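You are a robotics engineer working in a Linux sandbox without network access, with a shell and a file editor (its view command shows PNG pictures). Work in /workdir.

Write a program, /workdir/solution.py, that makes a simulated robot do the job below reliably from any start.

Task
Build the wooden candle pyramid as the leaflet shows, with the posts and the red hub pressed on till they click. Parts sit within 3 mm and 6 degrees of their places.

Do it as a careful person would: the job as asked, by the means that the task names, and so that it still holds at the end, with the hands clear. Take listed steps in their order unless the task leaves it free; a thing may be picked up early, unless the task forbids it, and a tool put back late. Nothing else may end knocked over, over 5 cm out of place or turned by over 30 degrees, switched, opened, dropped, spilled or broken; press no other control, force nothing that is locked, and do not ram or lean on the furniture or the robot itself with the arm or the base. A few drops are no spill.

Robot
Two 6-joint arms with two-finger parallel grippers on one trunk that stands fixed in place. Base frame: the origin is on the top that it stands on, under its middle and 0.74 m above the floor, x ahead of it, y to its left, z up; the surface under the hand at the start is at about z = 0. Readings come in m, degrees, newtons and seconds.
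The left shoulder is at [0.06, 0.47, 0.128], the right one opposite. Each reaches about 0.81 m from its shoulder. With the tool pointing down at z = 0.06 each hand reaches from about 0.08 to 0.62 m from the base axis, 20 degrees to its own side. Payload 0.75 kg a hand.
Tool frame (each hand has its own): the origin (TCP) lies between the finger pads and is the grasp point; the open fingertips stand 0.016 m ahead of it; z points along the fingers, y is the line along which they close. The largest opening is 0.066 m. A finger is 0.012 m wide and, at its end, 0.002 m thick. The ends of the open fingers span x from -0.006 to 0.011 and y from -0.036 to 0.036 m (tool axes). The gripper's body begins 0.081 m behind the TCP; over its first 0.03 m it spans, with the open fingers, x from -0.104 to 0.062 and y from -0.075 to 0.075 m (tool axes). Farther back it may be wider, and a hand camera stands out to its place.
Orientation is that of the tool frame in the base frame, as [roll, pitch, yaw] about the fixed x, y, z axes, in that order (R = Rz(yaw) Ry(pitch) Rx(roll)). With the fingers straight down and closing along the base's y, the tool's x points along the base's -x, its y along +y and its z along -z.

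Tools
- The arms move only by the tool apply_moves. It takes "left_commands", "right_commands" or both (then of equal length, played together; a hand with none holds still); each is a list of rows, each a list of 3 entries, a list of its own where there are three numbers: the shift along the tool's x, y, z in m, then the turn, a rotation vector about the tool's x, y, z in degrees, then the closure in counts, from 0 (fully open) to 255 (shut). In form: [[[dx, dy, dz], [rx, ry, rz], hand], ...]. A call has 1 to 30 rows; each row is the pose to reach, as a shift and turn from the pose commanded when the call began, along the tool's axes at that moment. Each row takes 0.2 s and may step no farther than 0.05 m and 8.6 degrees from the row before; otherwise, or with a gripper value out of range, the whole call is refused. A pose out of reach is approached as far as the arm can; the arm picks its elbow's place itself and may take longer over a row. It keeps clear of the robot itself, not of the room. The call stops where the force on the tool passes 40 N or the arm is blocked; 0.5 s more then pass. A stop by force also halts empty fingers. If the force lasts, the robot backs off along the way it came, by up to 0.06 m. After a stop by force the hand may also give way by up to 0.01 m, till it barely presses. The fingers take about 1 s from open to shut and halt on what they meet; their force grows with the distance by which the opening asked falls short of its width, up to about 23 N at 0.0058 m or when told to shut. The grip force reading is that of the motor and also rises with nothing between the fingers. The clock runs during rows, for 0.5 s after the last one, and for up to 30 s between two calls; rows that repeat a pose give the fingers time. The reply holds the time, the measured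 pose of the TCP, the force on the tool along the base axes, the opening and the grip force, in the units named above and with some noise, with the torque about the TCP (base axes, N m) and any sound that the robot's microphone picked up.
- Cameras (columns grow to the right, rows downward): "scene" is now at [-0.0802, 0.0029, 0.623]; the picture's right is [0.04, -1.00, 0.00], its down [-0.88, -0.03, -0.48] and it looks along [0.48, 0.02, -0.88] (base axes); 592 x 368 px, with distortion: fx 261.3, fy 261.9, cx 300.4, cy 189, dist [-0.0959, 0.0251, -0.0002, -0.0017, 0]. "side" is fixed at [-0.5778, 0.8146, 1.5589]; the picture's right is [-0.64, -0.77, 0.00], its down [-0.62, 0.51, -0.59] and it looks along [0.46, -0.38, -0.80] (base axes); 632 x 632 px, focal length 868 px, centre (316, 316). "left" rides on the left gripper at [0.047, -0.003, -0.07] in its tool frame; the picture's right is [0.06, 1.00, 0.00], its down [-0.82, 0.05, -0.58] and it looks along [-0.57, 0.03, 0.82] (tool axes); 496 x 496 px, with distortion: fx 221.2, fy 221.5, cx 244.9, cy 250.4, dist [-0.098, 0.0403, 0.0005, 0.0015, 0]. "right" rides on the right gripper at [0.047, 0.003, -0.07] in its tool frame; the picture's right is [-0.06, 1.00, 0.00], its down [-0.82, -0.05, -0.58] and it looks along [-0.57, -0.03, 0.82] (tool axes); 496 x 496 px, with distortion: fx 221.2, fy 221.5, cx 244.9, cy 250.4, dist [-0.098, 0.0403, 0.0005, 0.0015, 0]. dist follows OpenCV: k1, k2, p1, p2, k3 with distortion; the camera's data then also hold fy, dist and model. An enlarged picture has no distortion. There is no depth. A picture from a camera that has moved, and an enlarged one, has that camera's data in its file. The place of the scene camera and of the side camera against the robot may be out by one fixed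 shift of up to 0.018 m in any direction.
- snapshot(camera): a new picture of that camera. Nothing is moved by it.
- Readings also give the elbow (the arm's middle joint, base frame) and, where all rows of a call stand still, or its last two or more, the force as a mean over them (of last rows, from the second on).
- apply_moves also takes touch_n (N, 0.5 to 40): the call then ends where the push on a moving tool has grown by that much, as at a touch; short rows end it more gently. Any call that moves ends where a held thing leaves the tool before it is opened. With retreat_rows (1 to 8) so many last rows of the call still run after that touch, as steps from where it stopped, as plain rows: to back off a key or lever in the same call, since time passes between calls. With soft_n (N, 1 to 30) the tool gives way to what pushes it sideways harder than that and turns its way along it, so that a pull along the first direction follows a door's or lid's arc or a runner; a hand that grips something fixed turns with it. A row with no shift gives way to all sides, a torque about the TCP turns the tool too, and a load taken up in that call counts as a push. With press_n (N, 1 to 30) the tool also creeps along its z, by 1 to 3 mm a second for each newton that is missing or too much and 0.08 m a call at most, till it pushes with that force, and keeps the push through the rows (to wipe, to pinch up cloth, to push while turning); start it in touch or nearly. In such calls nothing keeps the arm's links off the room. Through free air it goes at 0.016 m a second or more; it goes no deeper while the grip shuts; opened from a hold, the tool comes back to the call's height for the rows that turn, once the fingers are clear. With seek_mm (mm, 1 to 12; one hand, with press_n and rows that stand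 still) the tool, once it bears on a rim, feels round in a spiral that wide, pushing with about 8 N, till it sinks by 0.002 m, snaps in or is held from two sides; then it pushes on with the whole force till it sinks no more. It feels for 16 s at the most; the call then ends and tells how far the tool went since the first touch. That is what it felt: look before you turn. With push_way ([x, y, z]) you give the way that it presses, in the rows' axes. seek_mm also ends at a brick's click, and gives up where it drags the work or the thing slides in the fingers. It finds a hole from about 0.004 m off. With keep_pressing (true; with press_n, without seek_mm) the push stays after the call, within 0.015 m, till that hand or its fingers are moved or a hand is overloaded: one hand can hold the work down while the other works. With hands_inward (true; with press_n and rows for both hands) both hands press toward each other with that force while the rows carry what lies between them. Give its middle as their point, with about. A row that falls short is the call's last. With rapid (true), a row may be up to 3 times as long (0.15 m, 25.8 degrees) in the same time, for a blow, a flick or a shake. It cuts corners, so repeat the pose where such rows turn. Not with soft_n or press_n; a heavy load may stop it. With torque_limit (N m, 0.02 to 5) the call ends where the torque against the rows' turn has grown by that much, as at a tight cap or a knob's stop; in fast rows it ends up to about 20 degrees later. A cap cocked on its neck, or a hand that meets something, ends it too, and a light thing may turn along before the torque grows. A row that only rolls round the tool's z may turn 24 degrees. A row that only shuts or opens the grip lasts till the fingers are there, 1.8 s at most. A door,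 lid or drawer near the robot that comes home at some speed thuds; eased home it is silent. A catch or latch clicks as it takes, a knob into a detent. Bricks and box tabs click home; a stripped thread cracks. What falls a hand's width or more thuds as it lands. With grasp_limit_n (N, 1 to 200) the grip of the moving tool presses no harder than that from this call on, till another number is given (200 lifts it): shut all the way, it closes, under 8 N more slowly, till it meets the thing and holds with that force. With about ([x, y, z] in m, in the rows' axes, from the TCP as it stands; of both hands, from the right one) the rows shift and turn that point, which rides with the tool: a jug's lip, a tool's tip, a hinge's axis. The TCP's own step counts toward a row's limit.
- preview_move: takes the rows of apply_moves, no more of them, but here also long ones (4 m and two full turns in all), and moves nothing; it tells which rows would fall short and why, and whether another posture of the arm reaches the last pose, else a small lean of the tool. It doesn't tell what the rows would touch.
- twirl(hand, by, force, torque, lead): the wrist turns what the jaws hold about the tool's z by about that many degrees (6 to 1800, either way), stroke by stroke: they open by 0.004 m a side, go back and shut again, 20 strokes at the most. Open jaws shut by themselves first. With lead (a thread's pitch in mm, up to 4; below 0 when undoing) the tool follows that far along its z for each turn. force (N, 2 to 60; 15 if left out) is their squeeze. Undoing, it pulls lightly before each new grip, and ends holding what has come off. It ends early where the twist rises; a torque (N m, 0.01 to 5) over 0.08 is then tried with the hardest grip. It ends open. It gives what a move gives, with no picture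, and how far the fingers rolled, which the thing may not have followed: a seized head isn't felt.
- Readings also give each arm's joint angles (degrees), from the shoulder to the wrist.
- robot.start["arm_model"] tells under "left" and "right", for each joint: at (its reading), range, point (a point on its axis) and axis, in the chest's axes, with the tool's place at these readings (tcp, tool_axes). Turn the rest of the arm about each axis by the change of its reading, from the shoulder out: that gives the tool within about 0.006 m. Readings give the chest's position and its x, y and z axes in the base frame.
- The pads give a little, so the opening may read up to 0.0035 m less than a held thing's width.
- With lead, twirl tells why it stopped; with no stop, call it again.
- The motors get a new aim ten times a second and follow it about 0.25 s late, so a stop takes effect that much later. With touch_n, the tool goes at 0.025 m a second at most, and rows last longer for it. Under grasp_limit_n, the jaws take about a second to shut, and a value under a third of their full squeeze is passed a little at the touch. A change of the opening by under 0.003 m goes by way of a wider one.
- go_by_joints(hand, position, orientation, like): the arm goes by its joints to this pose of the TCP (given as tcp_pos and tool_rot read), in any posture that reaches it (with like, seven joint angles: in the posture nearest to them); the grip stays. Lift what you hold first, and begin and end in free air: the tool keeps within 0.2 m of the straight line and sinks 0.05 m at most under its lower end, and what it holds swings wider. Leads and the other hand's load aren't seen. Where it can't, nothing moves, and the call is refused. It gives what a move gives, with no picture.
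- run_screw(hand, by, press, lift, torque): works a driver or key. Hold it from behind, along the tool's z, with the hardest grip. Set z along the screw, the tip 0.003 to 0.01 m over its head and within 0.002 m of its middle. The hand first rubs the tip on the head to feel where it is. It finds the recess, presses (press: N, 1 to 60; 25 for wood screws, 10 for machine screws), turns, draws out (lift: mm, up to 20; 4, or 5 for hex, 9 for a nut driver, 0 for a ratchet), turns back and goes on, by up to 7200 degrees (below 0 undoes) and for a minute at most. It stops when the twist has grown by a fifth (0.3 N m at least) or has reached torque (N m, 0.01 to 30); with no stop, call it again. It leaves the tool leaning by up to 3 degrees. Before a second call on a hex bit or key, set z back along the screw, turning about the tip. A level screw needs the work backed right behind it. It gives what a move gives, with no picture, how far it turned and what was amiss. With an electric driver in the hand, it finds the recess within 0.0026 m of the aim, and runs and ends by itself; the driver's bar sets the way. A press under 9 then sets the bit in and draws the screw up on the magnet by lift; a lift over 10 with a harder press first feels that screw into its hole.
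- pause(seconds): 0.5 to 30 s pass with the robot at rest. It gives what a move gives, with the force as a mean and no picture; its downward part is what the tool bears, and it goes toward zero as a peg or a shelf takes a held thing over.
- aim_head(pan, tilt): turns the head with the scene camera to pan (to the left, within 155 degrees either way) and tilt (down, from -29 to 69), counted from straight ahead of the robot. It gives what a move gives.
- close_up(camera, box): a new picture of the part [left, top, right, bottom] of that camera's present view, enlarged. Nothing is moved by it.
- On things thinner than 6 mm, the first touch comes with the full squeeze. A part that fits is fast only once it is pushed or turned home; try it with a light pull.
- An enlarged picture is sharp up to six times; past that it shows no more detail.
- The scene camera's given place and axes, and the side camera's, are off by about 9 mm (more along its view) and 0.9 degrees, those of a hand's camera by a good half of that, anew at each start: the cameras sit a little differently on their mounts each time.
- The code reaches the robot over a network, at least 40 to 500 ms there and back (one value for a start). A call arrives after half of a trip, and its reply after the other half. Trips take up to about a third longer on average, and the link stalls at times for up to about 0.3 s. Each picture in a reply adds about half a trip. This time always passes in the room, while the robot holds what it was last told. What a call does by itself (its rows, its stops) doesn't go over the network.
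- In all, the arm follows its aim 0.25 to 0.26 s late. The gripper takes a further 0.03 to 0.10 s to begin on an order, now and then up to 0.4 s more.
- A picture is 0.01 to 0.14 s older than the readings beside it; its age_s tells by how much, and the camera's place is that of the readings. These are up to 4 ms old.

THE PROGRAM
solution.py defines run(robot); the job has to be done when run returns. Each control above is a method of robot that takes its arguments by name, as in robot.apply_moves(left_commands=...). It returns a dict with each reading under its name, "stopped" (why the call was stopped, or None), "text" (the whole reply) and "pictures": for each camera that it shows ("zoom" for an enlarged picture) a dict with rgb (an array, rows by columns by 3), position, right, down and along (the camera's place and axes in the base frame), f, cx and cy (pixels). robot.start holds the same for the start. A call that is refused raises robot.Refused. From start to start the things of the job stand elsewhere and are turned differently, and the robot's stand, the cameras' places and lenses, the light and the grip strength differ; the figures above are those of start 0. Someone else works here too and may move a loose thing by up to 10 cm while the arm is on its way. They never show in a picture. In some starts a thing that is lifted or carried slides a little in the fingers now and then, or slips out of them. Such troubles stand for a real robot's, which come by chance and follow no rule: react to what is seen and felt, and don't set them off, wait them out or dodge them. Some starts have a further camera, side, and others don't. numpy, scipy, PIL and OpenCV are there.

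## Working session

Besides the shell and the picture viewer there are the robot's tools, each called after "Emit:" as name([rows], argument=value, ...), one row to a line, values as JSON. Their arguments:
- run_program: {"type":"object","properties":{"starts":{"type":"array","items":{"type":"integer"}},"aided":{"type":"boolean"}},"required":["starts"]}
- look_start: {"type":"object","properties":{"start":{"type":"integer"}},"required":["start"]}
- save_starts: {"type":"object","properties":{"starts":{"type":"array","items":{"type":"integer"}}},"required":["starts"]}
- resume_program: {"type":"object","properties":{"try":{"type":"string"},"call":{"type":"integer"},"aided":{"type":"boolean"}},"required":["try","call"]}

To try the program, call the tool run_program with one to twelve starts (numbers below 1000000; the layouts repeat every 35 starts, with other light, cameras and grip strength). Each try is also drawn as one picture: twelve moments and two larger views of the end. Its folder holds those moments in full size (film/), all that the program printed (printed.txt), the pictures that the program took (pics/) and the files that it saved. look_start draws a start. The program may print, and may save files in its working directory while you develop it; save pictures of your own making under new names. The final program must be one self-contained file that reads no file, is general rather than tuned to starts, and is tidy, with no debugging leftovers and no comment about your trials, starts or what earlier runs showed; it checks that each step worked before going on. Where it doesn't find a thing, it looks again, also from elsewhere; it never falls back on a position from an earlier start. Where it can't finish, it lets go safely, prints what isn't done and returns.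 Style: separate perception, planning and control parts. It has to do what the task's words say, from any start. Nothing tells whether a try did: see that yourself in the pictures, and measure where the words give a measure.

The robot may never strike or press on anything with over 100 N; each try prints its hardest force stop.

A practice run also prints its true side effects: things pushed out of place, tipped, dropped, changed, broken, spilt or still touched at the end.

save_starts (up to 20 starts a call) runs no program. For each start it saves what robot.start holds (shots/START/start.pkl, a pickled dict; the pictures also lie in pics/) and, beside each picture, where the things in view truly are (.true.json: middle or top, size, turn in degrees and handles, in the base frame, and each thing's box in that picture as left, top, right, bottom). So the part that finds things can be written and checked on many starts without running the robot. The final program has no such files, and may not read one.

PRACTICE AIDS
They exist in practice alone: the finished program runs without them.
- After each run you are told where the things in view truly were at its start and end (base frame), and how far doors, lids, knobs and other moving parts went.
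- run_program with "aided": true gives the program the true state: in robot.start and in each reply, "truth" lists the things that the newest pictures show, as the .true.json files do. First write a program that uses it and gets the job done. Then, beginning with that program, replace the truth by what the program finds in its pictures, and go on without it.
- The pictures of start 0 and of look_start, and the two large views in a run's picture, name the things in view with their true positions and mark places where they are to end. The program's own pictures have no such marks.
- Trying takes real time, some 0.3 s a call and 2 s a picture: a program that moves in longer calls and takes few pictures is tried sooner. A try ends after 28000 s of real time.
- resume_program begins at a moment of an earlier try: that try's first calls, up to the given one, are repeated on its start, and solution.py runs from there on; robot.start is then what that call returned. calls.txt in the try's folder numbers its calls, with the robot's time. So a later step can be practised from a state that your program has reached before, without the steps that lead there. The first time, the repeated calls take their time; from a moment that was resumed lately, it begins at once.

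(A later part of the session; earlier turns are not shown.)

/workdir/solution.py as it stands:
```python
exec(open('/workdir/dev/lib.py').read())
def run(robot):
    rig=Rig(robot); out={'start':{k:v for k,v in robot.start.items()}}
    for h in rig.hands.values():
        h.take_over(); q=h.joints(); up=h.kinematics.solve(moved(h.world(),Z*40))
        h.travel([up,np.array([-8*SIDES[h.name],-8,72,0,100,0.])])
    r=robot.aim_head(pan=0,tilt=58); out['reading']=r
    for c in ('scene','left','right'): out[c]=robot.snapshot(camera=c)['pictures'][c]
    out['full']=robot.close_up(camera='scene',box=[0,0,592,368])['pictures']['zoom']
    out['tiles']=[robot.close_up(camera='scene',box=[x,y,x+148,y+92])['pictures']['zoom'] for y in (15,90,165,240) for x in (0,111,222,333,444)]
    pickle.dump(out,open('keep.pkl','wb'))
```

Emit:
run_program(starts=[0,1,2,3,4,5,6,7,8,9], aided=true)

```text
start 0: the program ran to its end; ended at 25 s after 29 calls; force stops 0; side effects: none; picture: runs/021_start0/film.png
truly, at the start (base frame, m): pyramid base middle [0.394, -0.011, 0.016], turned -68.0 degrees; turntable middle [0.498, -0.279, 0.076], turned -177.0 degrees; wooden snowman middle [0.282, -0.396, 0.025], turned 106.0 degrees; wooden snowman middle [0.134, 0.05, 0.025], turned 170.0 degrees; wooden snowman middle [0.241, -0.255, 0.025], turned -145.0 degrees; small red candle middle [0.472, -0.178, 0.028], turned -52.0 degrees; small red candle middle [0.179, 0.044, 0.028], turned -81.0 degrees; red crossbar middle [0.255, 0.41, 0.006], turned -165.0 degrees; wooden vane middle [0.266, 0.544, 0.006], turned -34.0 degrees; wooden vane middle [0.145, 0.254, 0.006], turned 170.0 degrees; wooden vane middle [0.369, 0.343, 0.02], turned -180.0 degrees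; wooden vane middle [0.266, 0.196, 0.006], turned 114.0 degrees; wooden vane middle [0.503, 0.31, 0.006], turned -126.0 degrees; wooden vane middle [0.494, 0.209, 0.006], turned 152.0 degrees; turned post middle [0.231, -0.109, 0.061], turned -92.0 degrees; turned post middle [0.508, -0.381, 0.061], turned -85.0 degrees
truly, at the end (base frame, m): pyramid base middle [0.394, -0.011, 0.016], turned -68.0 degrees; turntable middle [0.498, -0.279, 0.076], turned -177.0 degrees; wooden snowman middle [0.282, -0.396, 0.025], turned 106.0 degrees; wooden snowman middle [0.134, 0.05, 0.025], turned 170.0 degrees; wooden snowman middle [0.241, -0.255, 0.025], turned -145.0 degrees; small red candle middle [0.472, -0.178, 0.028], turned -52.0 degrees; small red candle middle [0.179, 0.044, 0.028], turned -81.0 degrees; red crossbar middle [0.255, 0.41, 0.006], turned -165.0 degrees; wooden vane middle [0.266, 0.544, 0.006], turned -34.0 degrees; wooden vane middle [0.145, 0.254, 0.006], turned 170.0 degrees; wooden vane middle [0.369, 0.343, 0.02], turned -180.0 degrees; wooden vane middle [0.266, 0.196, 0.006], turned 114.0 degrees; wooden vane middle [0.503, 0.31, 0.006], turned -126.0 degrees; wooden vane middle [0.494, 0.209, 0.006], turned 152.0 degrees; turned post middle [0.231, -0.109, 0.061], turned -92.0 degrees; turned post middle [0.508, -0.381, 0.061], turned -85.0 degrees

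start 1: the program ran to its end; ended at 28 s after 30 calls; force stops 0; side effects: none; picture: runs/021_start1/film.png
truly, at the start (base frame, m): pyramid base middle [0.302, -0.104, 0.016], turned -15.0 degrees; turntable middle [0.446, -0.336, 0.076], turned -176.0 degrees; wooden snowman middle [0.13, -0.363, 0.025], turned 54.0 degrees; wooden snowman middle [0.293, -0.427, 0.025], turned 72.0 degrees; wooden snowman middle [0.315, -0.283, 0.025], turned 166.0 degrees; small red candle middle [0.129, -0.296, 0.028], turned 171.0 degrees; small red candle middle [0.551, -0.244, 0.028], turned 142.0 degrees; red crossbar middle [0.19, 0.067, 0.006], turned -171.0 degrees; wooden vane middle [0.347, 0.234, 0.006], turned -62.0 degrees; wooden vane middle [0.191, 0.347, 0.006], turned -67.0 degrees; wooden vane middle [0.311, 0.395, 0.006], turned 4.0 degrees; wooden vane middle [0.134, 0.194, 0.006], turned -45.0 degrees; wooden vane middle [0.487, 0.298, 0.006], turned 60.0 degrees; wooden vane middle [0.473, -0.056, 0.006], turned 67.0 degrees; turned post middle [0.34, -0.356, 0.061], turned -116.0 degrees; turned post middle [0.272, -0.378, 0.061], turned -87.0 degrees
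truly, at the end (base frame, m): pyramid base middle [0.302, -0.104, 0.016], turned -15.0 degrees; turntable middle [0.446, -0.336, 0.076], turned -176.0 degrees; wooden snowman middle [0.13, -0.363, 0.025], turned 54.0 degrees; wooden snowman middle [0.293, -0.427, 0.025], turned 72.0 degrees; wooden snowman middle [0.315, -0.283, 0.025], turned 166.0 degrees; small red candle middle [0.129, -0.296, 0.028], turned 171.0 degrees; small red candle middle [0.551, -0.244, 0.028], turned 142.0 degrees; red crossbar middle [0.19, 0.067, 0.006], turned -171.0 degrees; wooden vane middle [0.347, 0.234, 0.006], turned -62.0 degrees; wooden vane middle [0.191, 0.347, 0.006], turned -67.0 degrees; wooden vane middle [0.311, 0.395, 0.006], turned 4.0 degrees; wooden vane middle [0.134, 0.194, 0.006], turned -45.0 degrees; wooden vane middle [0.487, 0.298, 0.006], turned 60.0 degrees; wooden vane middle [0.473, -0.056, 0.006], turned 67.0 degrees; turned post middle [0.34, -0.356, 0.061], turned -116.0 degrees; turned post middle [0.272, -0.378, 0.061], turned -87.0 degrees

start 2: the program ran to its end; ended at 23 s after 29 calls; force stops 0; side effects: none; picture: runs/021_start2/film.png
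truly, at the start (base frame, m): pyramid base middle [0.341, -0.004, 0.016], turned -91.0 degrees; turntable middle [0.487, -0.293, 0.076], turned -91.0 degrees; wooden snowman middle [0.165, -0.036, 0.025], turned 133.0 degrees; wooden snowman middle [0.406, -0.15, 0.025], turned -46.0 degrees; wooden snowman middle [0.233, -0.337, 0.025], turned 131.0 degrees; small red candle middle [0.271, -0.145, 0.028], turned -17.0 degrees; small red candle middle [0.288, -0.253, 0.028], turned -54.0 degrees; red crossbar middle [0.147, 0.309, 0.006], turned 122.0 degrees; wooden vane middle [0.311, 0.346, 0.006], turned -91.0 degrees; wooden vane middle [0.493, 0.364, 0.006], turned -94.0 degrees; wooden vane middle [0.532, 0.04, 0.006], turned -103.0 degrees; wooden vane middle [0.502, 0.234, 0.006], turned -21.0 degrees; wooden vane middle [0.293, 0.179, 0.006], turned -171.0 degrees; wooden vane middle [0.137, 0.104, 0.006], turned -137.0 degrees; turned post middle [0.32, -0.205, 0.061], turned -114.0 degrees; turned post middle [0.333, -0.363, 0.061], turned -67.0 degrees
truly, at the end (base frame, m): pyramid base middle [0.341, -0.004, 0.016], turned -91.0 degrees; turntable middle [0.487, -0.293, 0.076], turned -91.0 degrees; wooden snowman middle [0.165, -0.036, 0.025], turned 133.0 degrees; wooden snowman middle [0.406, -0.15, 0.025], turned -46.0 degrees; wooden snowman middle [0.233, -0.337, 0.025], turned 131.0 degrees; small red candle middle [0.271, -0.145, 0.028], turned -17.0 degrees; small red candle middle [0.288, -0.253, 0.028], turned -54.0 degrees; red crossbar middle [0.147, 0.309, 0.006], turned 122.0 degrees; wooden vane middle [0.311, 0.346, 0.006], turned -91.0 degrees; wooden vane middle [0.493, 0.364, 0.006], turned -94.0 degrees; wooden vane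 middle [0.532, 0.04, 0.006], turned -103.0 degrees; wooden vane middle [0.502, 0.234, 0.006], turned -21.0 degrees; wooden vane middle [0.293, 0.179, 0.006], turned -171.0 degrees; wooden vane middle [0.137, 0.104, 0.006], turned -137.0 degrees; turned post middle [0.32, -0.205, 0.061], turned -114.0 degrees; turned post middle [0.333, -0.363, 0.061], turned -67.0 degrees

start 3: the program crashed; ended at 1 s after 1 calls; force stops 0; side effects: none; picture: runs/021_start3/film.png
truly, at the start (base frame, m): pyramid base middle [0.331, -0.063, 0.016], turned -88.0 degrees; turntable middle [0.431, -0.263, 0.076], turned -6.0 degrees; wooden snowman middle [0.438, -0.43, 0.025], turned -104.0 degrees; wooden snowman middle [0.516, -0.27, 0.025], turned 99.0 degrees; wooden snowman middle [0.278, -0.387, 0.025], turned 106.0 degrees; small red candle middle [0.403, -0.35, 0.028], turned 125.0 degrees; small red candle middle [0.297, -0.289, 0.028], turned 122.0 degrees; red crossbar middle [0.275, 0.159, 0.006], turned -90.0 degrees; wooden vane middle [0.502, 0.411, 0.006], turned 67.0 degrees; wooden vane middle [0.388, 0.448, 0.006], turned 62.0 degrees; wooden vane middle [0.285, 0.347, 0.006], turned 106.0 degrees; wooden vane middle [0.369, 0.193, 0.02], turned -180.0 degrees; wooden vane middle [0.493, 0.164, 0.006], turned -58.0 degrees; wooden vane middle [0.161, 0.151, 0.006], turned 125.0 degrees; turned post middle [0.245, -0.315, 0.061], turned -87.0 degrees; turned post middle [0.505, -0.463, 0.061], turned -88.0 degrees
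truly, at the end (base frame, m): pyramid base middle [0.331, -0.063, 0.016], turned -88.0 degrees; turntable middle [0.431, -0.263, 0.076], turned -6.0 degrees; wooden snowman middle [0.438, -0.43, 0.025], turned -104.0 degrees; wooden snowman middle [0.516, -0.27, 0.025], turned 99.0 degrees; wooden snowman middle [0.278, -0.387, 0.025], turned 106.0 degrees; small red candle middle [0.403, -0.35, 0.028], turned 125.0 degrees; small red candle middle [0.297, -0.289, 0.028], turned 122.0 degrees; red crossbar middle [0.275, 0.159, 0.006], turned -90.0 degrees; wooden vane middle [0.502, 0.411, 0.006], turned 67.0 degrees; wooden vane middle [0.388, 0.448, 0.006], turned 62.0 degrees; wooden vane middle [0.285, 0.347, 0.006], turned 106.0 degrees; wooden vane middle [0.369, 0.193, 0.02], turned -180.0 degrees; wooden vane middle [0.493, 0.164, 0.006], turned -58.0 degrees; wooden vane middle [0.161, 0.151, 0.006], turned 125.0 degrees; turned post middle [0.245, -0.315, 0.061], turned -87.0 degrees; turned post middle [0.505, -0.463, 0.061], turned -88.0 degrees
Traceback (most recent call last):
  File "solution.py", line 6, in run
    h.travel([up,np.array([-8*SIDES[h.name],-8,72,0,100,0.])])
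    ~~~~~~~~^^^^^^^^^^^^^^^^^^^^^^^^^^^^^^^^^^^^^^^^^^^^^^^^^^
  File "/workdir/src/i_control.py", line 164, in travel
    count = int(max(joint_travel(joints - last) / 30, np.abs(joints - last).max() / 6)) + 2
                                 ~~~~~~~^~~~~~
TypeError: unsupported operand type(s) for -: 'NoneType' and 'float'

start 4: the program crashed; ended at 1 s after 1 calls; force stops 0; side effects: none; picture: runs/021_start4/film.png
truly, at the start (base frame, m): pyramid base middle [0.286, -0.052, 0.016], turned 179.0 degrees; turntable middle [0.12, -0.264, 0.076], turned -161.0 degrees; wooden snowman middle [0.496, -0.194, 0.025], turned 146.0 degrees; wooden snowman middle [0.299, -0.411, 0.025], turned -79.0 degrees; wooden snowman middle [0.427, -0.197, 0.025], turned -53.0 degrees; small red candle middle [0.223, -0.261, 0.028], turned -21.0 degrees; small red candle middle [0.284, -0.34, 0.028], turned -66.0 degrees; red crossbar middle [0.16, 0.285, 0.006], turned 110.0 degrees; wooden vane middle [0.209, 0.482, 0.006], turned -109.0 degrees; wooden vane middle [0.319, 0.343, 0.02], turned -180.0 degrees; wooden vane middle [0.319, 0.293, 0.02], turned -180.0 degrees; wooden vane middle [0.277, 0.175, 0.006], turned -145.0 degrees; wooden vane middle [0.464, 0.13, 0.006], turned -130.0 degrees; wooden vane middle [0.095, 0.076, 0.006], turned 110.0 degrees; turned post middle [0.377, -0.284, 0.061], turned -129.0 degrees; turned post middle [0.377, -0.378, 0.061], turned -97.0 degrees
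truly, at the end (base frame, m): pyramid base middle [0.286, -0.052, 0.016], turned 179.0 degrees; turntable middle [0.12, -0.264, 0.076], turned -161.0 degrees; wooden snowman middle [0.496, -0.194, 0.025], turned 146.0 degrees; wooden snowman middle [0.299, -0.411, 0.025], turned -79.0 degrees; wooden snowman middle [0.427, -0.197, 0.025], turned -53.0 degrees; small red candle middle [0.223, -0.261, 0.028], turned -21.0 degrees; small red candle middle [0.284, -0.34, 0.028], turned -66.0 degrees; red crossbar middle [0.16, 0.285, 0.006], turned 110.0 degrees; wooden vane middle [0.209, 0.482, 0.006], turned -109.0 degrees; wooden vane middle [0.319, 0.343, 0.02], turned -180.0 degrees; wooden vane middle [0.319, 0.293, 0.02], turned -180.0 degrees; wooden vane middle [0.277, 0.175, 0.006], turned -145.0 degrees; wooden vane middle [0.464, 0.13, 0.006], turned -130.0 degrees; wooden vane middle [0.095, 0.076, 0.006], turned 110.0 degrees; turned post middle [0.377, -0.284, 0.061], turned -129.0 degrees; turned post middle [0.377, -0.378, 0.061], turned -97.0 degrees
Traceback (most recent call last):
  File "solution.py", line 6, in run
    h.travel([up,np.array([-8*SIDES[h.name],-8,72,0,100,0.])])
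    ~~~~~~~~^^^^^^^^^^^^^^^^^^^^^^^^^^^^^^^^^^^^^^^^^^^^^^^^^^
  File "/workdir/src/i_control.py", line 164, in travel
    count = int(max(joint_travel(joints - last) / 30, np.abs(joints - last).max() / 6)) + 2
                                 ~~~~~~~^~~~~~
TypeError: unsupported operand type(s) for -: 'NoneType' and 'float'

start 5: the program ran to its end; ended at 16 s after 29 calls; force stops 0; side effects: none; picture: runs/021_start5/film.png
truly, at the start (base frame, m): pyramid base middle [0.34, 0.023, 0.016], turned -90.0 degrees; turntable middle [0.392, -0.172, 0.076], turned 84.0 degrees; wooden snowman middle [0.172, -0.112, 0.025], turned 2.0 degrees; wooden snowman middle [0.253, -0.277, 0.025], turned 160.0 degrees; wooden snowman middle [0.211, -0.425, 0.025], turned -96.0 degrees; small red candle middle [0.183, -0.042, 0.028], turned -98.0 degrees; small red candle middle [0.225, -0.143, 0.028], turned -108.0 degrees; red crossbar middle [0.276, 0.27, 0.006], turned -94.0 degrees; wooden vane middle [0.205, 0.455, 0.006], turned -142.0 degrees; wooden vane middle [0.148, 0.305, 0.006], turned -159.0 degrees; wooden vane middle [0.503, 0.492, 0.006], turned 71.0 degrees; wooden vane middle [0.11, 0.117, 0.006], turned 159.0 degrees; wooden vane middle [0.483, 0.283, 0.006], turned 47.0 degrees; wooden vane middle [0.364, 0.215, 0.02], turned -174.0 degrees; turned post middle [0.315, -0.257, 0.061], turned -66.0 degrees; turned post middle [0.415, -0.409, 0.061], turned -64.0 degrees
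truly, at the end (base frame, m): pyramid base middle [0.34, 0.023, 0.016], turned -90.0 degrees; turntable middle [0.392, -0.172, 0.076], turned 84.0 degrees; wooden snowman middle [0.172, -0.112, 0.025], turned 2.0 degrees; wooden snowman middle [0.253, -0.277, 0.025], turned 160.0 degrees; wooden snowman middle [0.211, -0.425, 0.025], turned -96.0 degrees; small red candle middle [0.183, -0.042, 0.028], turned -98.0 degrees; small red candle middle [0.225, -0.143, 0.028], turned -108.0 degrees; red crossbar middle [0.276, 0.27, 0.006], turned -94.0 degrees; wooden vane middle [0.205, 0.455, 0.006], turned -142.0 degrees; wooden vane middle [0.148, 0.305, 0.006], turned -159.0 degrees; wooden vane middle [0.503, 0.492, 0.006], turned 71.0 degrees; wooden vane middle [0.11, 0.117, 0.006], turned 159.0 degrees; wooden vane middle [0.483, 0.283, 0.006], turned 47.0 degrees; wooden vane middle [0.364, 0.215, 0.02], turned -174.0 degrees; turned post middle [0.315, -0.257, 0.061], turned -66.0 degrees; turned post middle [0.415, -0.409, 0.061], turned -64.0 degrees

start 6: the program ran to its end; ended at 28 s after 29 calls; force stops 0; side effects: none; picture: runs/021_start6/film.png
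truly, at the start (base frame, m): pyramid base middle [0.398, 0.03, 0.016], turned -91.0 degrees; turntable middle [0.426, -0.262, 0.076], turned 168.0 degrees; wooden snowman middle [0.552, -0.146, 0.025], turned -19.0 degrees; wooden snowman middle [0.116, -0.282, 0.025], turned 104.0 degrees; wooden snowman middle [0.557, -0.192, 0.025], turned -78.0 degrees; small red candle middle [0.566, -0.334, 0.028], turned 27.0 degrees; small red candle middle [0.201, -0.169, 0.028], turned -165.0 degrees; red crossbar middle [0.258, 0.281, 0.006], turned -89.0 degrees; wooden vane middle [0.275, 0.524, 0.006], turned 14.0 degrees; wooden vane middle [0.37, 0.393, 0.02], turned -180.0 degrees; wooden vane middle [0.37, 0.343, 0.02], turned -180.0 degrees; wooden vane middle [0.139, 0.196, 0.006], turned 84.0 degrees; wooden vane middle [0.494, 0.312, 0.006], turned -116.0 degrees; wooden vane middle [0.326, 0.261, 0.006], turned 36.0 degrees; turned post middle [0.24, -0.127, 0.061], turned -115.0 degrees; turned post middle [0.406, -0.38, 0.061], turned -92.0 degrees
truly, at the end (base frame, m): pyramid base middle [0.398, 0.03, 0.016], turned -91.0 degrees; turntable middle [0.426, -0.262, 0.076], turned 168.0 degrees; wooden snowman middle [0.552, -0.146, 0.025], turned -19.0 degrees; wooden snowman middle [0.116, -0.282, 0.025], turned 104.0 degrees; wooden snowman middle [0.557, -0.192, 0.025], turned -78.0 degrees; small red candle middle [0.566, -0.334, 0.028], turned 27.0 degrees; small red candle middle [0.201, -0.169, 0.028], turned -165.0 degrees; red crossbar middle [0.258, 0.281, 0.006], turned -89.0 degrees; wooden vane middle [0.275, 0.524, 0.006], turned 14.0 degrees; wooden vane middle [0.37, 0.393, 0.02], turned -180.0 degrees; wooden vane middle [0.37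, 0.343, 0.02], turned -180.0 degrees; wooden vane middle [0.139, 0.196, 0.006], turned 84.0 degrees; wooden vane middle [0.494, 0.312, 0.006], turned -116.0 degrees; wooden vane middle [0.326, 0.261, 0.006], turned 36.0 degrees; turned post middle [0.24, -0.127, 0.061], turned -115.0 degrees; turned post middle [0.406, -0.38, 0.061], turned -92.0 degrees

start 7: the program ran to its end; ended at 15 s after 29 calls; force stops 0; side effects: none; picture: runs/021_start7/film.png
truly, at the start (base frame, m): pyramid base middle [0.322, 0.034, 0.016], turned -90.0 degrees; turntable middle [0.452, -0.157, 0.076], turned 90.0 degrees; wooden snowman middle [0.468, -0.076, 0.025], turned 88.0 degrees; wooden snowman middle [0.138, -0.066, 0.025], turned -160.0 degrees; wooden snowman middle [0.332, -0.153, 0.025], turned 91.0 degrees; small red candle middle [0.236, -0.108, 0.028], turned 24.0 degrees; small red candle middle [0.086, -0.231, 0.028], turned 51.0 degrees; red crossbar middle [0.456, 0.528, 0.006], turned 166.0 degrees; wooden vane middle [0.106, 0.172, 0.006], turned -125.0 degrees; wooden vane middle [0.478, 0.289, 0.006], turned 36.0 degrees; wooden vane middle [0.162, 0.354, 0.006], turned 4.0 degrees; wooden vane middle [0.366, 0.285, 0.02], turned 179.0 degrees; wooden vane middle [0.283, 0.209, 0.006], turned 14.0 degrees; wooden vane middle [0.544, 0.05, 0.006], turned -102.0 degrees; turned post middle [0.351, -0.211, 0.061], turned -66.0 degrees; turned post middle [0.384, -0.354, 0.061], turned -56.0 degrees
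truly, at the end (base frame, m): pyramid base middle [0.322, 0.034, 0.016], turned -90.0 degrees; turntable middle [0.452, -0.157, 0.076], turned 90.0 degrees; wooden snowman middle [0.468, -0.076, 0.025], turned 88.0 degrees; wooden snowman middle [0.138, -0.066, 0.025], turned -160.0 degrees; wooden snowman middle [0.332, -0.153, 0.025], turned 91.0 degrees; small red candle middle [0.236, -0.108, 0.028], turned 24.0 degrees; small red candle middle [0.086, -0.231, 0.028], turned 51.0 degrees; red crossbar middle [0.456, 0.528, 0.006], turned 166.0 degrees; wooden vane middle [0.106, 0.172, 0.006], turned -125.0 degrees; wooden vane middle [0.478, 0.289, 0.006], turned 36.0 degrees; wooden vane middle [0.162, 0.354, 0.006], turned 4.0 degrees; wooden vane middle [0.366, 0.285, 0.02], turned 179.0 degrees; wooden vane middle [0.283, 0.209, 0.006], turned 14.0 degrees; wooden vane middle [0.544, 0.05, 0.006], turned -102.0 degrees; turned post middle [0.351, -0.211, 0.061], turned -66.0 degrees; turned post middle [0.384, -0.354, 0.061], turned -56.0 degrees

start 8: the program ran to its end; ended at 16 s after 29 calls; force stops 0; side effects: none; picture: runs/021_start8/film.png
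truly, at the start (base frame, m): pyramid base middle [0.34, 0.023, 0.016], turned -90.0 degrees; turntable middle [0.288, -0.478, 0.076], turned 134.0 degrees; wooden snowman middle [0.513, 0.108, 0.025], turned 139.0 degrees; wooden snowman middle [0.232, -0.275, 0.025], turned 164.0 degrees; wooden snowman middle [0.265, -0.149, 0.025], turned -12.0 degrees; small red candle middle [0.415, -0.176, 0.028], turned 99.0 degrees; small red candle middle [0.484, 0.019, 0.028], turned 2.0 degrees; red crossbar middle [0.07, 0.129, 0.006], turned 87.0 degrees; wooden vane middle [0.369, 0.443, 0.02], turned -180.0 degrees; wooden vane middle [0.369, 0.393, 0.02], turned -180.0 degrees; wooden vane middle [0.207, 0.535, 0.006], turned 98.0 degrees; wooden vane middle [0.474, 0.324, 0.006], turned 49.0 degrees; wooden vane middle [0.486, 0.198, 0.006], turned -88.0 degrees; wooden vane middle [0.258, 0.235, 0.006], turned -72.0 degrees; turned post middle [0.367, -0.195, 0.061], turned -116.0 degrees; turned post middle [0.478, -0.355, 0.061], turned -89.0 degrees
truly, at the end (base frame, m): pyramid base middle [0.34, 0.023, 0.016], turned -90.0 degrees; turntable middle [0.288, -0.478, 0.076], turned 134.0 degrees; wooden snowman middle [0.513, 0.108, 0.025], turned 139.0 degrees; wooden snowman middle [0.232, -0.275, 0.025], turned 164.0 degrees; wooden snowman middle [0.265, -0.149, 0.025], turned -12.0 degrees; small red candle middle [0.415, -0.176, 0.028], turned 99.0 degrees; small red candle middle [0.484, 0.019, 0.028], turned 2.0 degrees; red crossbar middle [0.07, 0.129, 0.006], turned 87.0 degrees; wooden vane middle [0.369, 0.443, 0.02], turned -180.0 degrees; wooden vane middle [0.369, 0.393, 0.02], turned -180.0 degrees; wooden vane middle [0.207, 0.535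, 0.006], turned 98.0 degrees; wooden vane middle [0.474, 0.324, 0.006], turned 49.0 degrees; wooden vane middle [0.486, 0.198, 0.006], turned -88.0 degrees; wooden vane middle [0.258, 0.235, 0.006], turned -72.0 degrees; turned post middle [0.367, -0.195, 0.061], turned -116.0 degrees; turned post middle [0.478, -0.355, 0.061], turned -89.0 degrees

start 9: the program ran to its end; ended at 18 s after 29 calls; force stops 0; side effects: none; picture: runs/021_start9/film.png
truly, at the start (base frame, m): pyramid base middle [0.34, 0.023, 0.016], turned -90.0 degrees; turntable middle [0.527, -0.154, 0.076], turned 71.0 degrees; wooden snowman middle [0.236, -0.26, 0.025], turned -178.0 degrees; wooden snowman middle [0.181, 0.111, 0.025], turned 80.0 degrees; wooden snowman middle [0.522, -0.356, 0.025], turned 89.0 degrees; small red candle middle [0.351, -0.116, 0.028], turned 4.0 degrees; small red candle middle [0.398, -0.31, 0.028], turned 157.0 degrees; red crossbar middle [0.149, 0.209, 0.006], turned 25.0 degrees; wooden vane middle [0.512, 0.08, 0.006], turned -80.0 degrees; wooden vane middle [0.495, 0.313, 0.006], turned 173.0 degrees; wooden vane middle [0.498, 0.492, 0.006], turned 26.0 degrees; wooden vane middle [0.351, 0.29, 0.02], turned -178.0 degrees; wooden vane middle [0.141, 0.336, 0.006], turned 44.0 degrees; wooden vane middle [0.47, 0.231, 0.006], turned 47.0 degrees; turned post middle [0.351, -0.256, 0.061], turned -127.0 degrees; turned post middle [0.523, -0.317, 0.061], turned -91.0 degrees
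truly, at the end (base frame, m): pyramid base middle [0.34, 0.023, 0.016], turned -90.0 degrees; turntable middle [0.527, -0.154, 0.076], turned 71.0 degrees; wooden snowman middle [0.236, -0.26, 0.025], turned -178.0 degrees; wooden snowman middle [0.181, 0.111, 0.025], turned 80.0 degrees; wooden snowman middle [0.522, -0.356, 0.025], turned 89.0 degrees; small red candle middle [0.351, -0.116, 0.028], turned 4.0 degrees; small red candle middle [0.398, -0.31, 0.028], turned 157.0 degrees; red crossbar middle [0.149, 0.209, 0.006], turned 25.0 degrees; wooden vane middle [0.512, 0.08, 0.006], turned -80.0 degrees; wooden vane middle [0.495, 0.313, 0.006], turned 173.0 degrees; wooden vane middle [0.498, 0.492, 0.006], turned 26.0 degrees; wooden vane middle [0.351, 0.29, 0.02], turned -178.0 degrees; wooden vane middle [0.141, 0.336, 0.006], turned 44.0 degrees; wooden vane middle [0.47, 0.231, 0.006], turned 47.0 degrees; turned post middle [0.351, -0.256, 0.061], turned -127.0 degrees; turned post middle [0.523, -0.317, 0.061], turned -91.0 degrees
```

```bash
cd /workdir; sed -i 's/h.travel(\[up,np.array/h.travel([np.array/' solution.py
```

```text
(no output)
```

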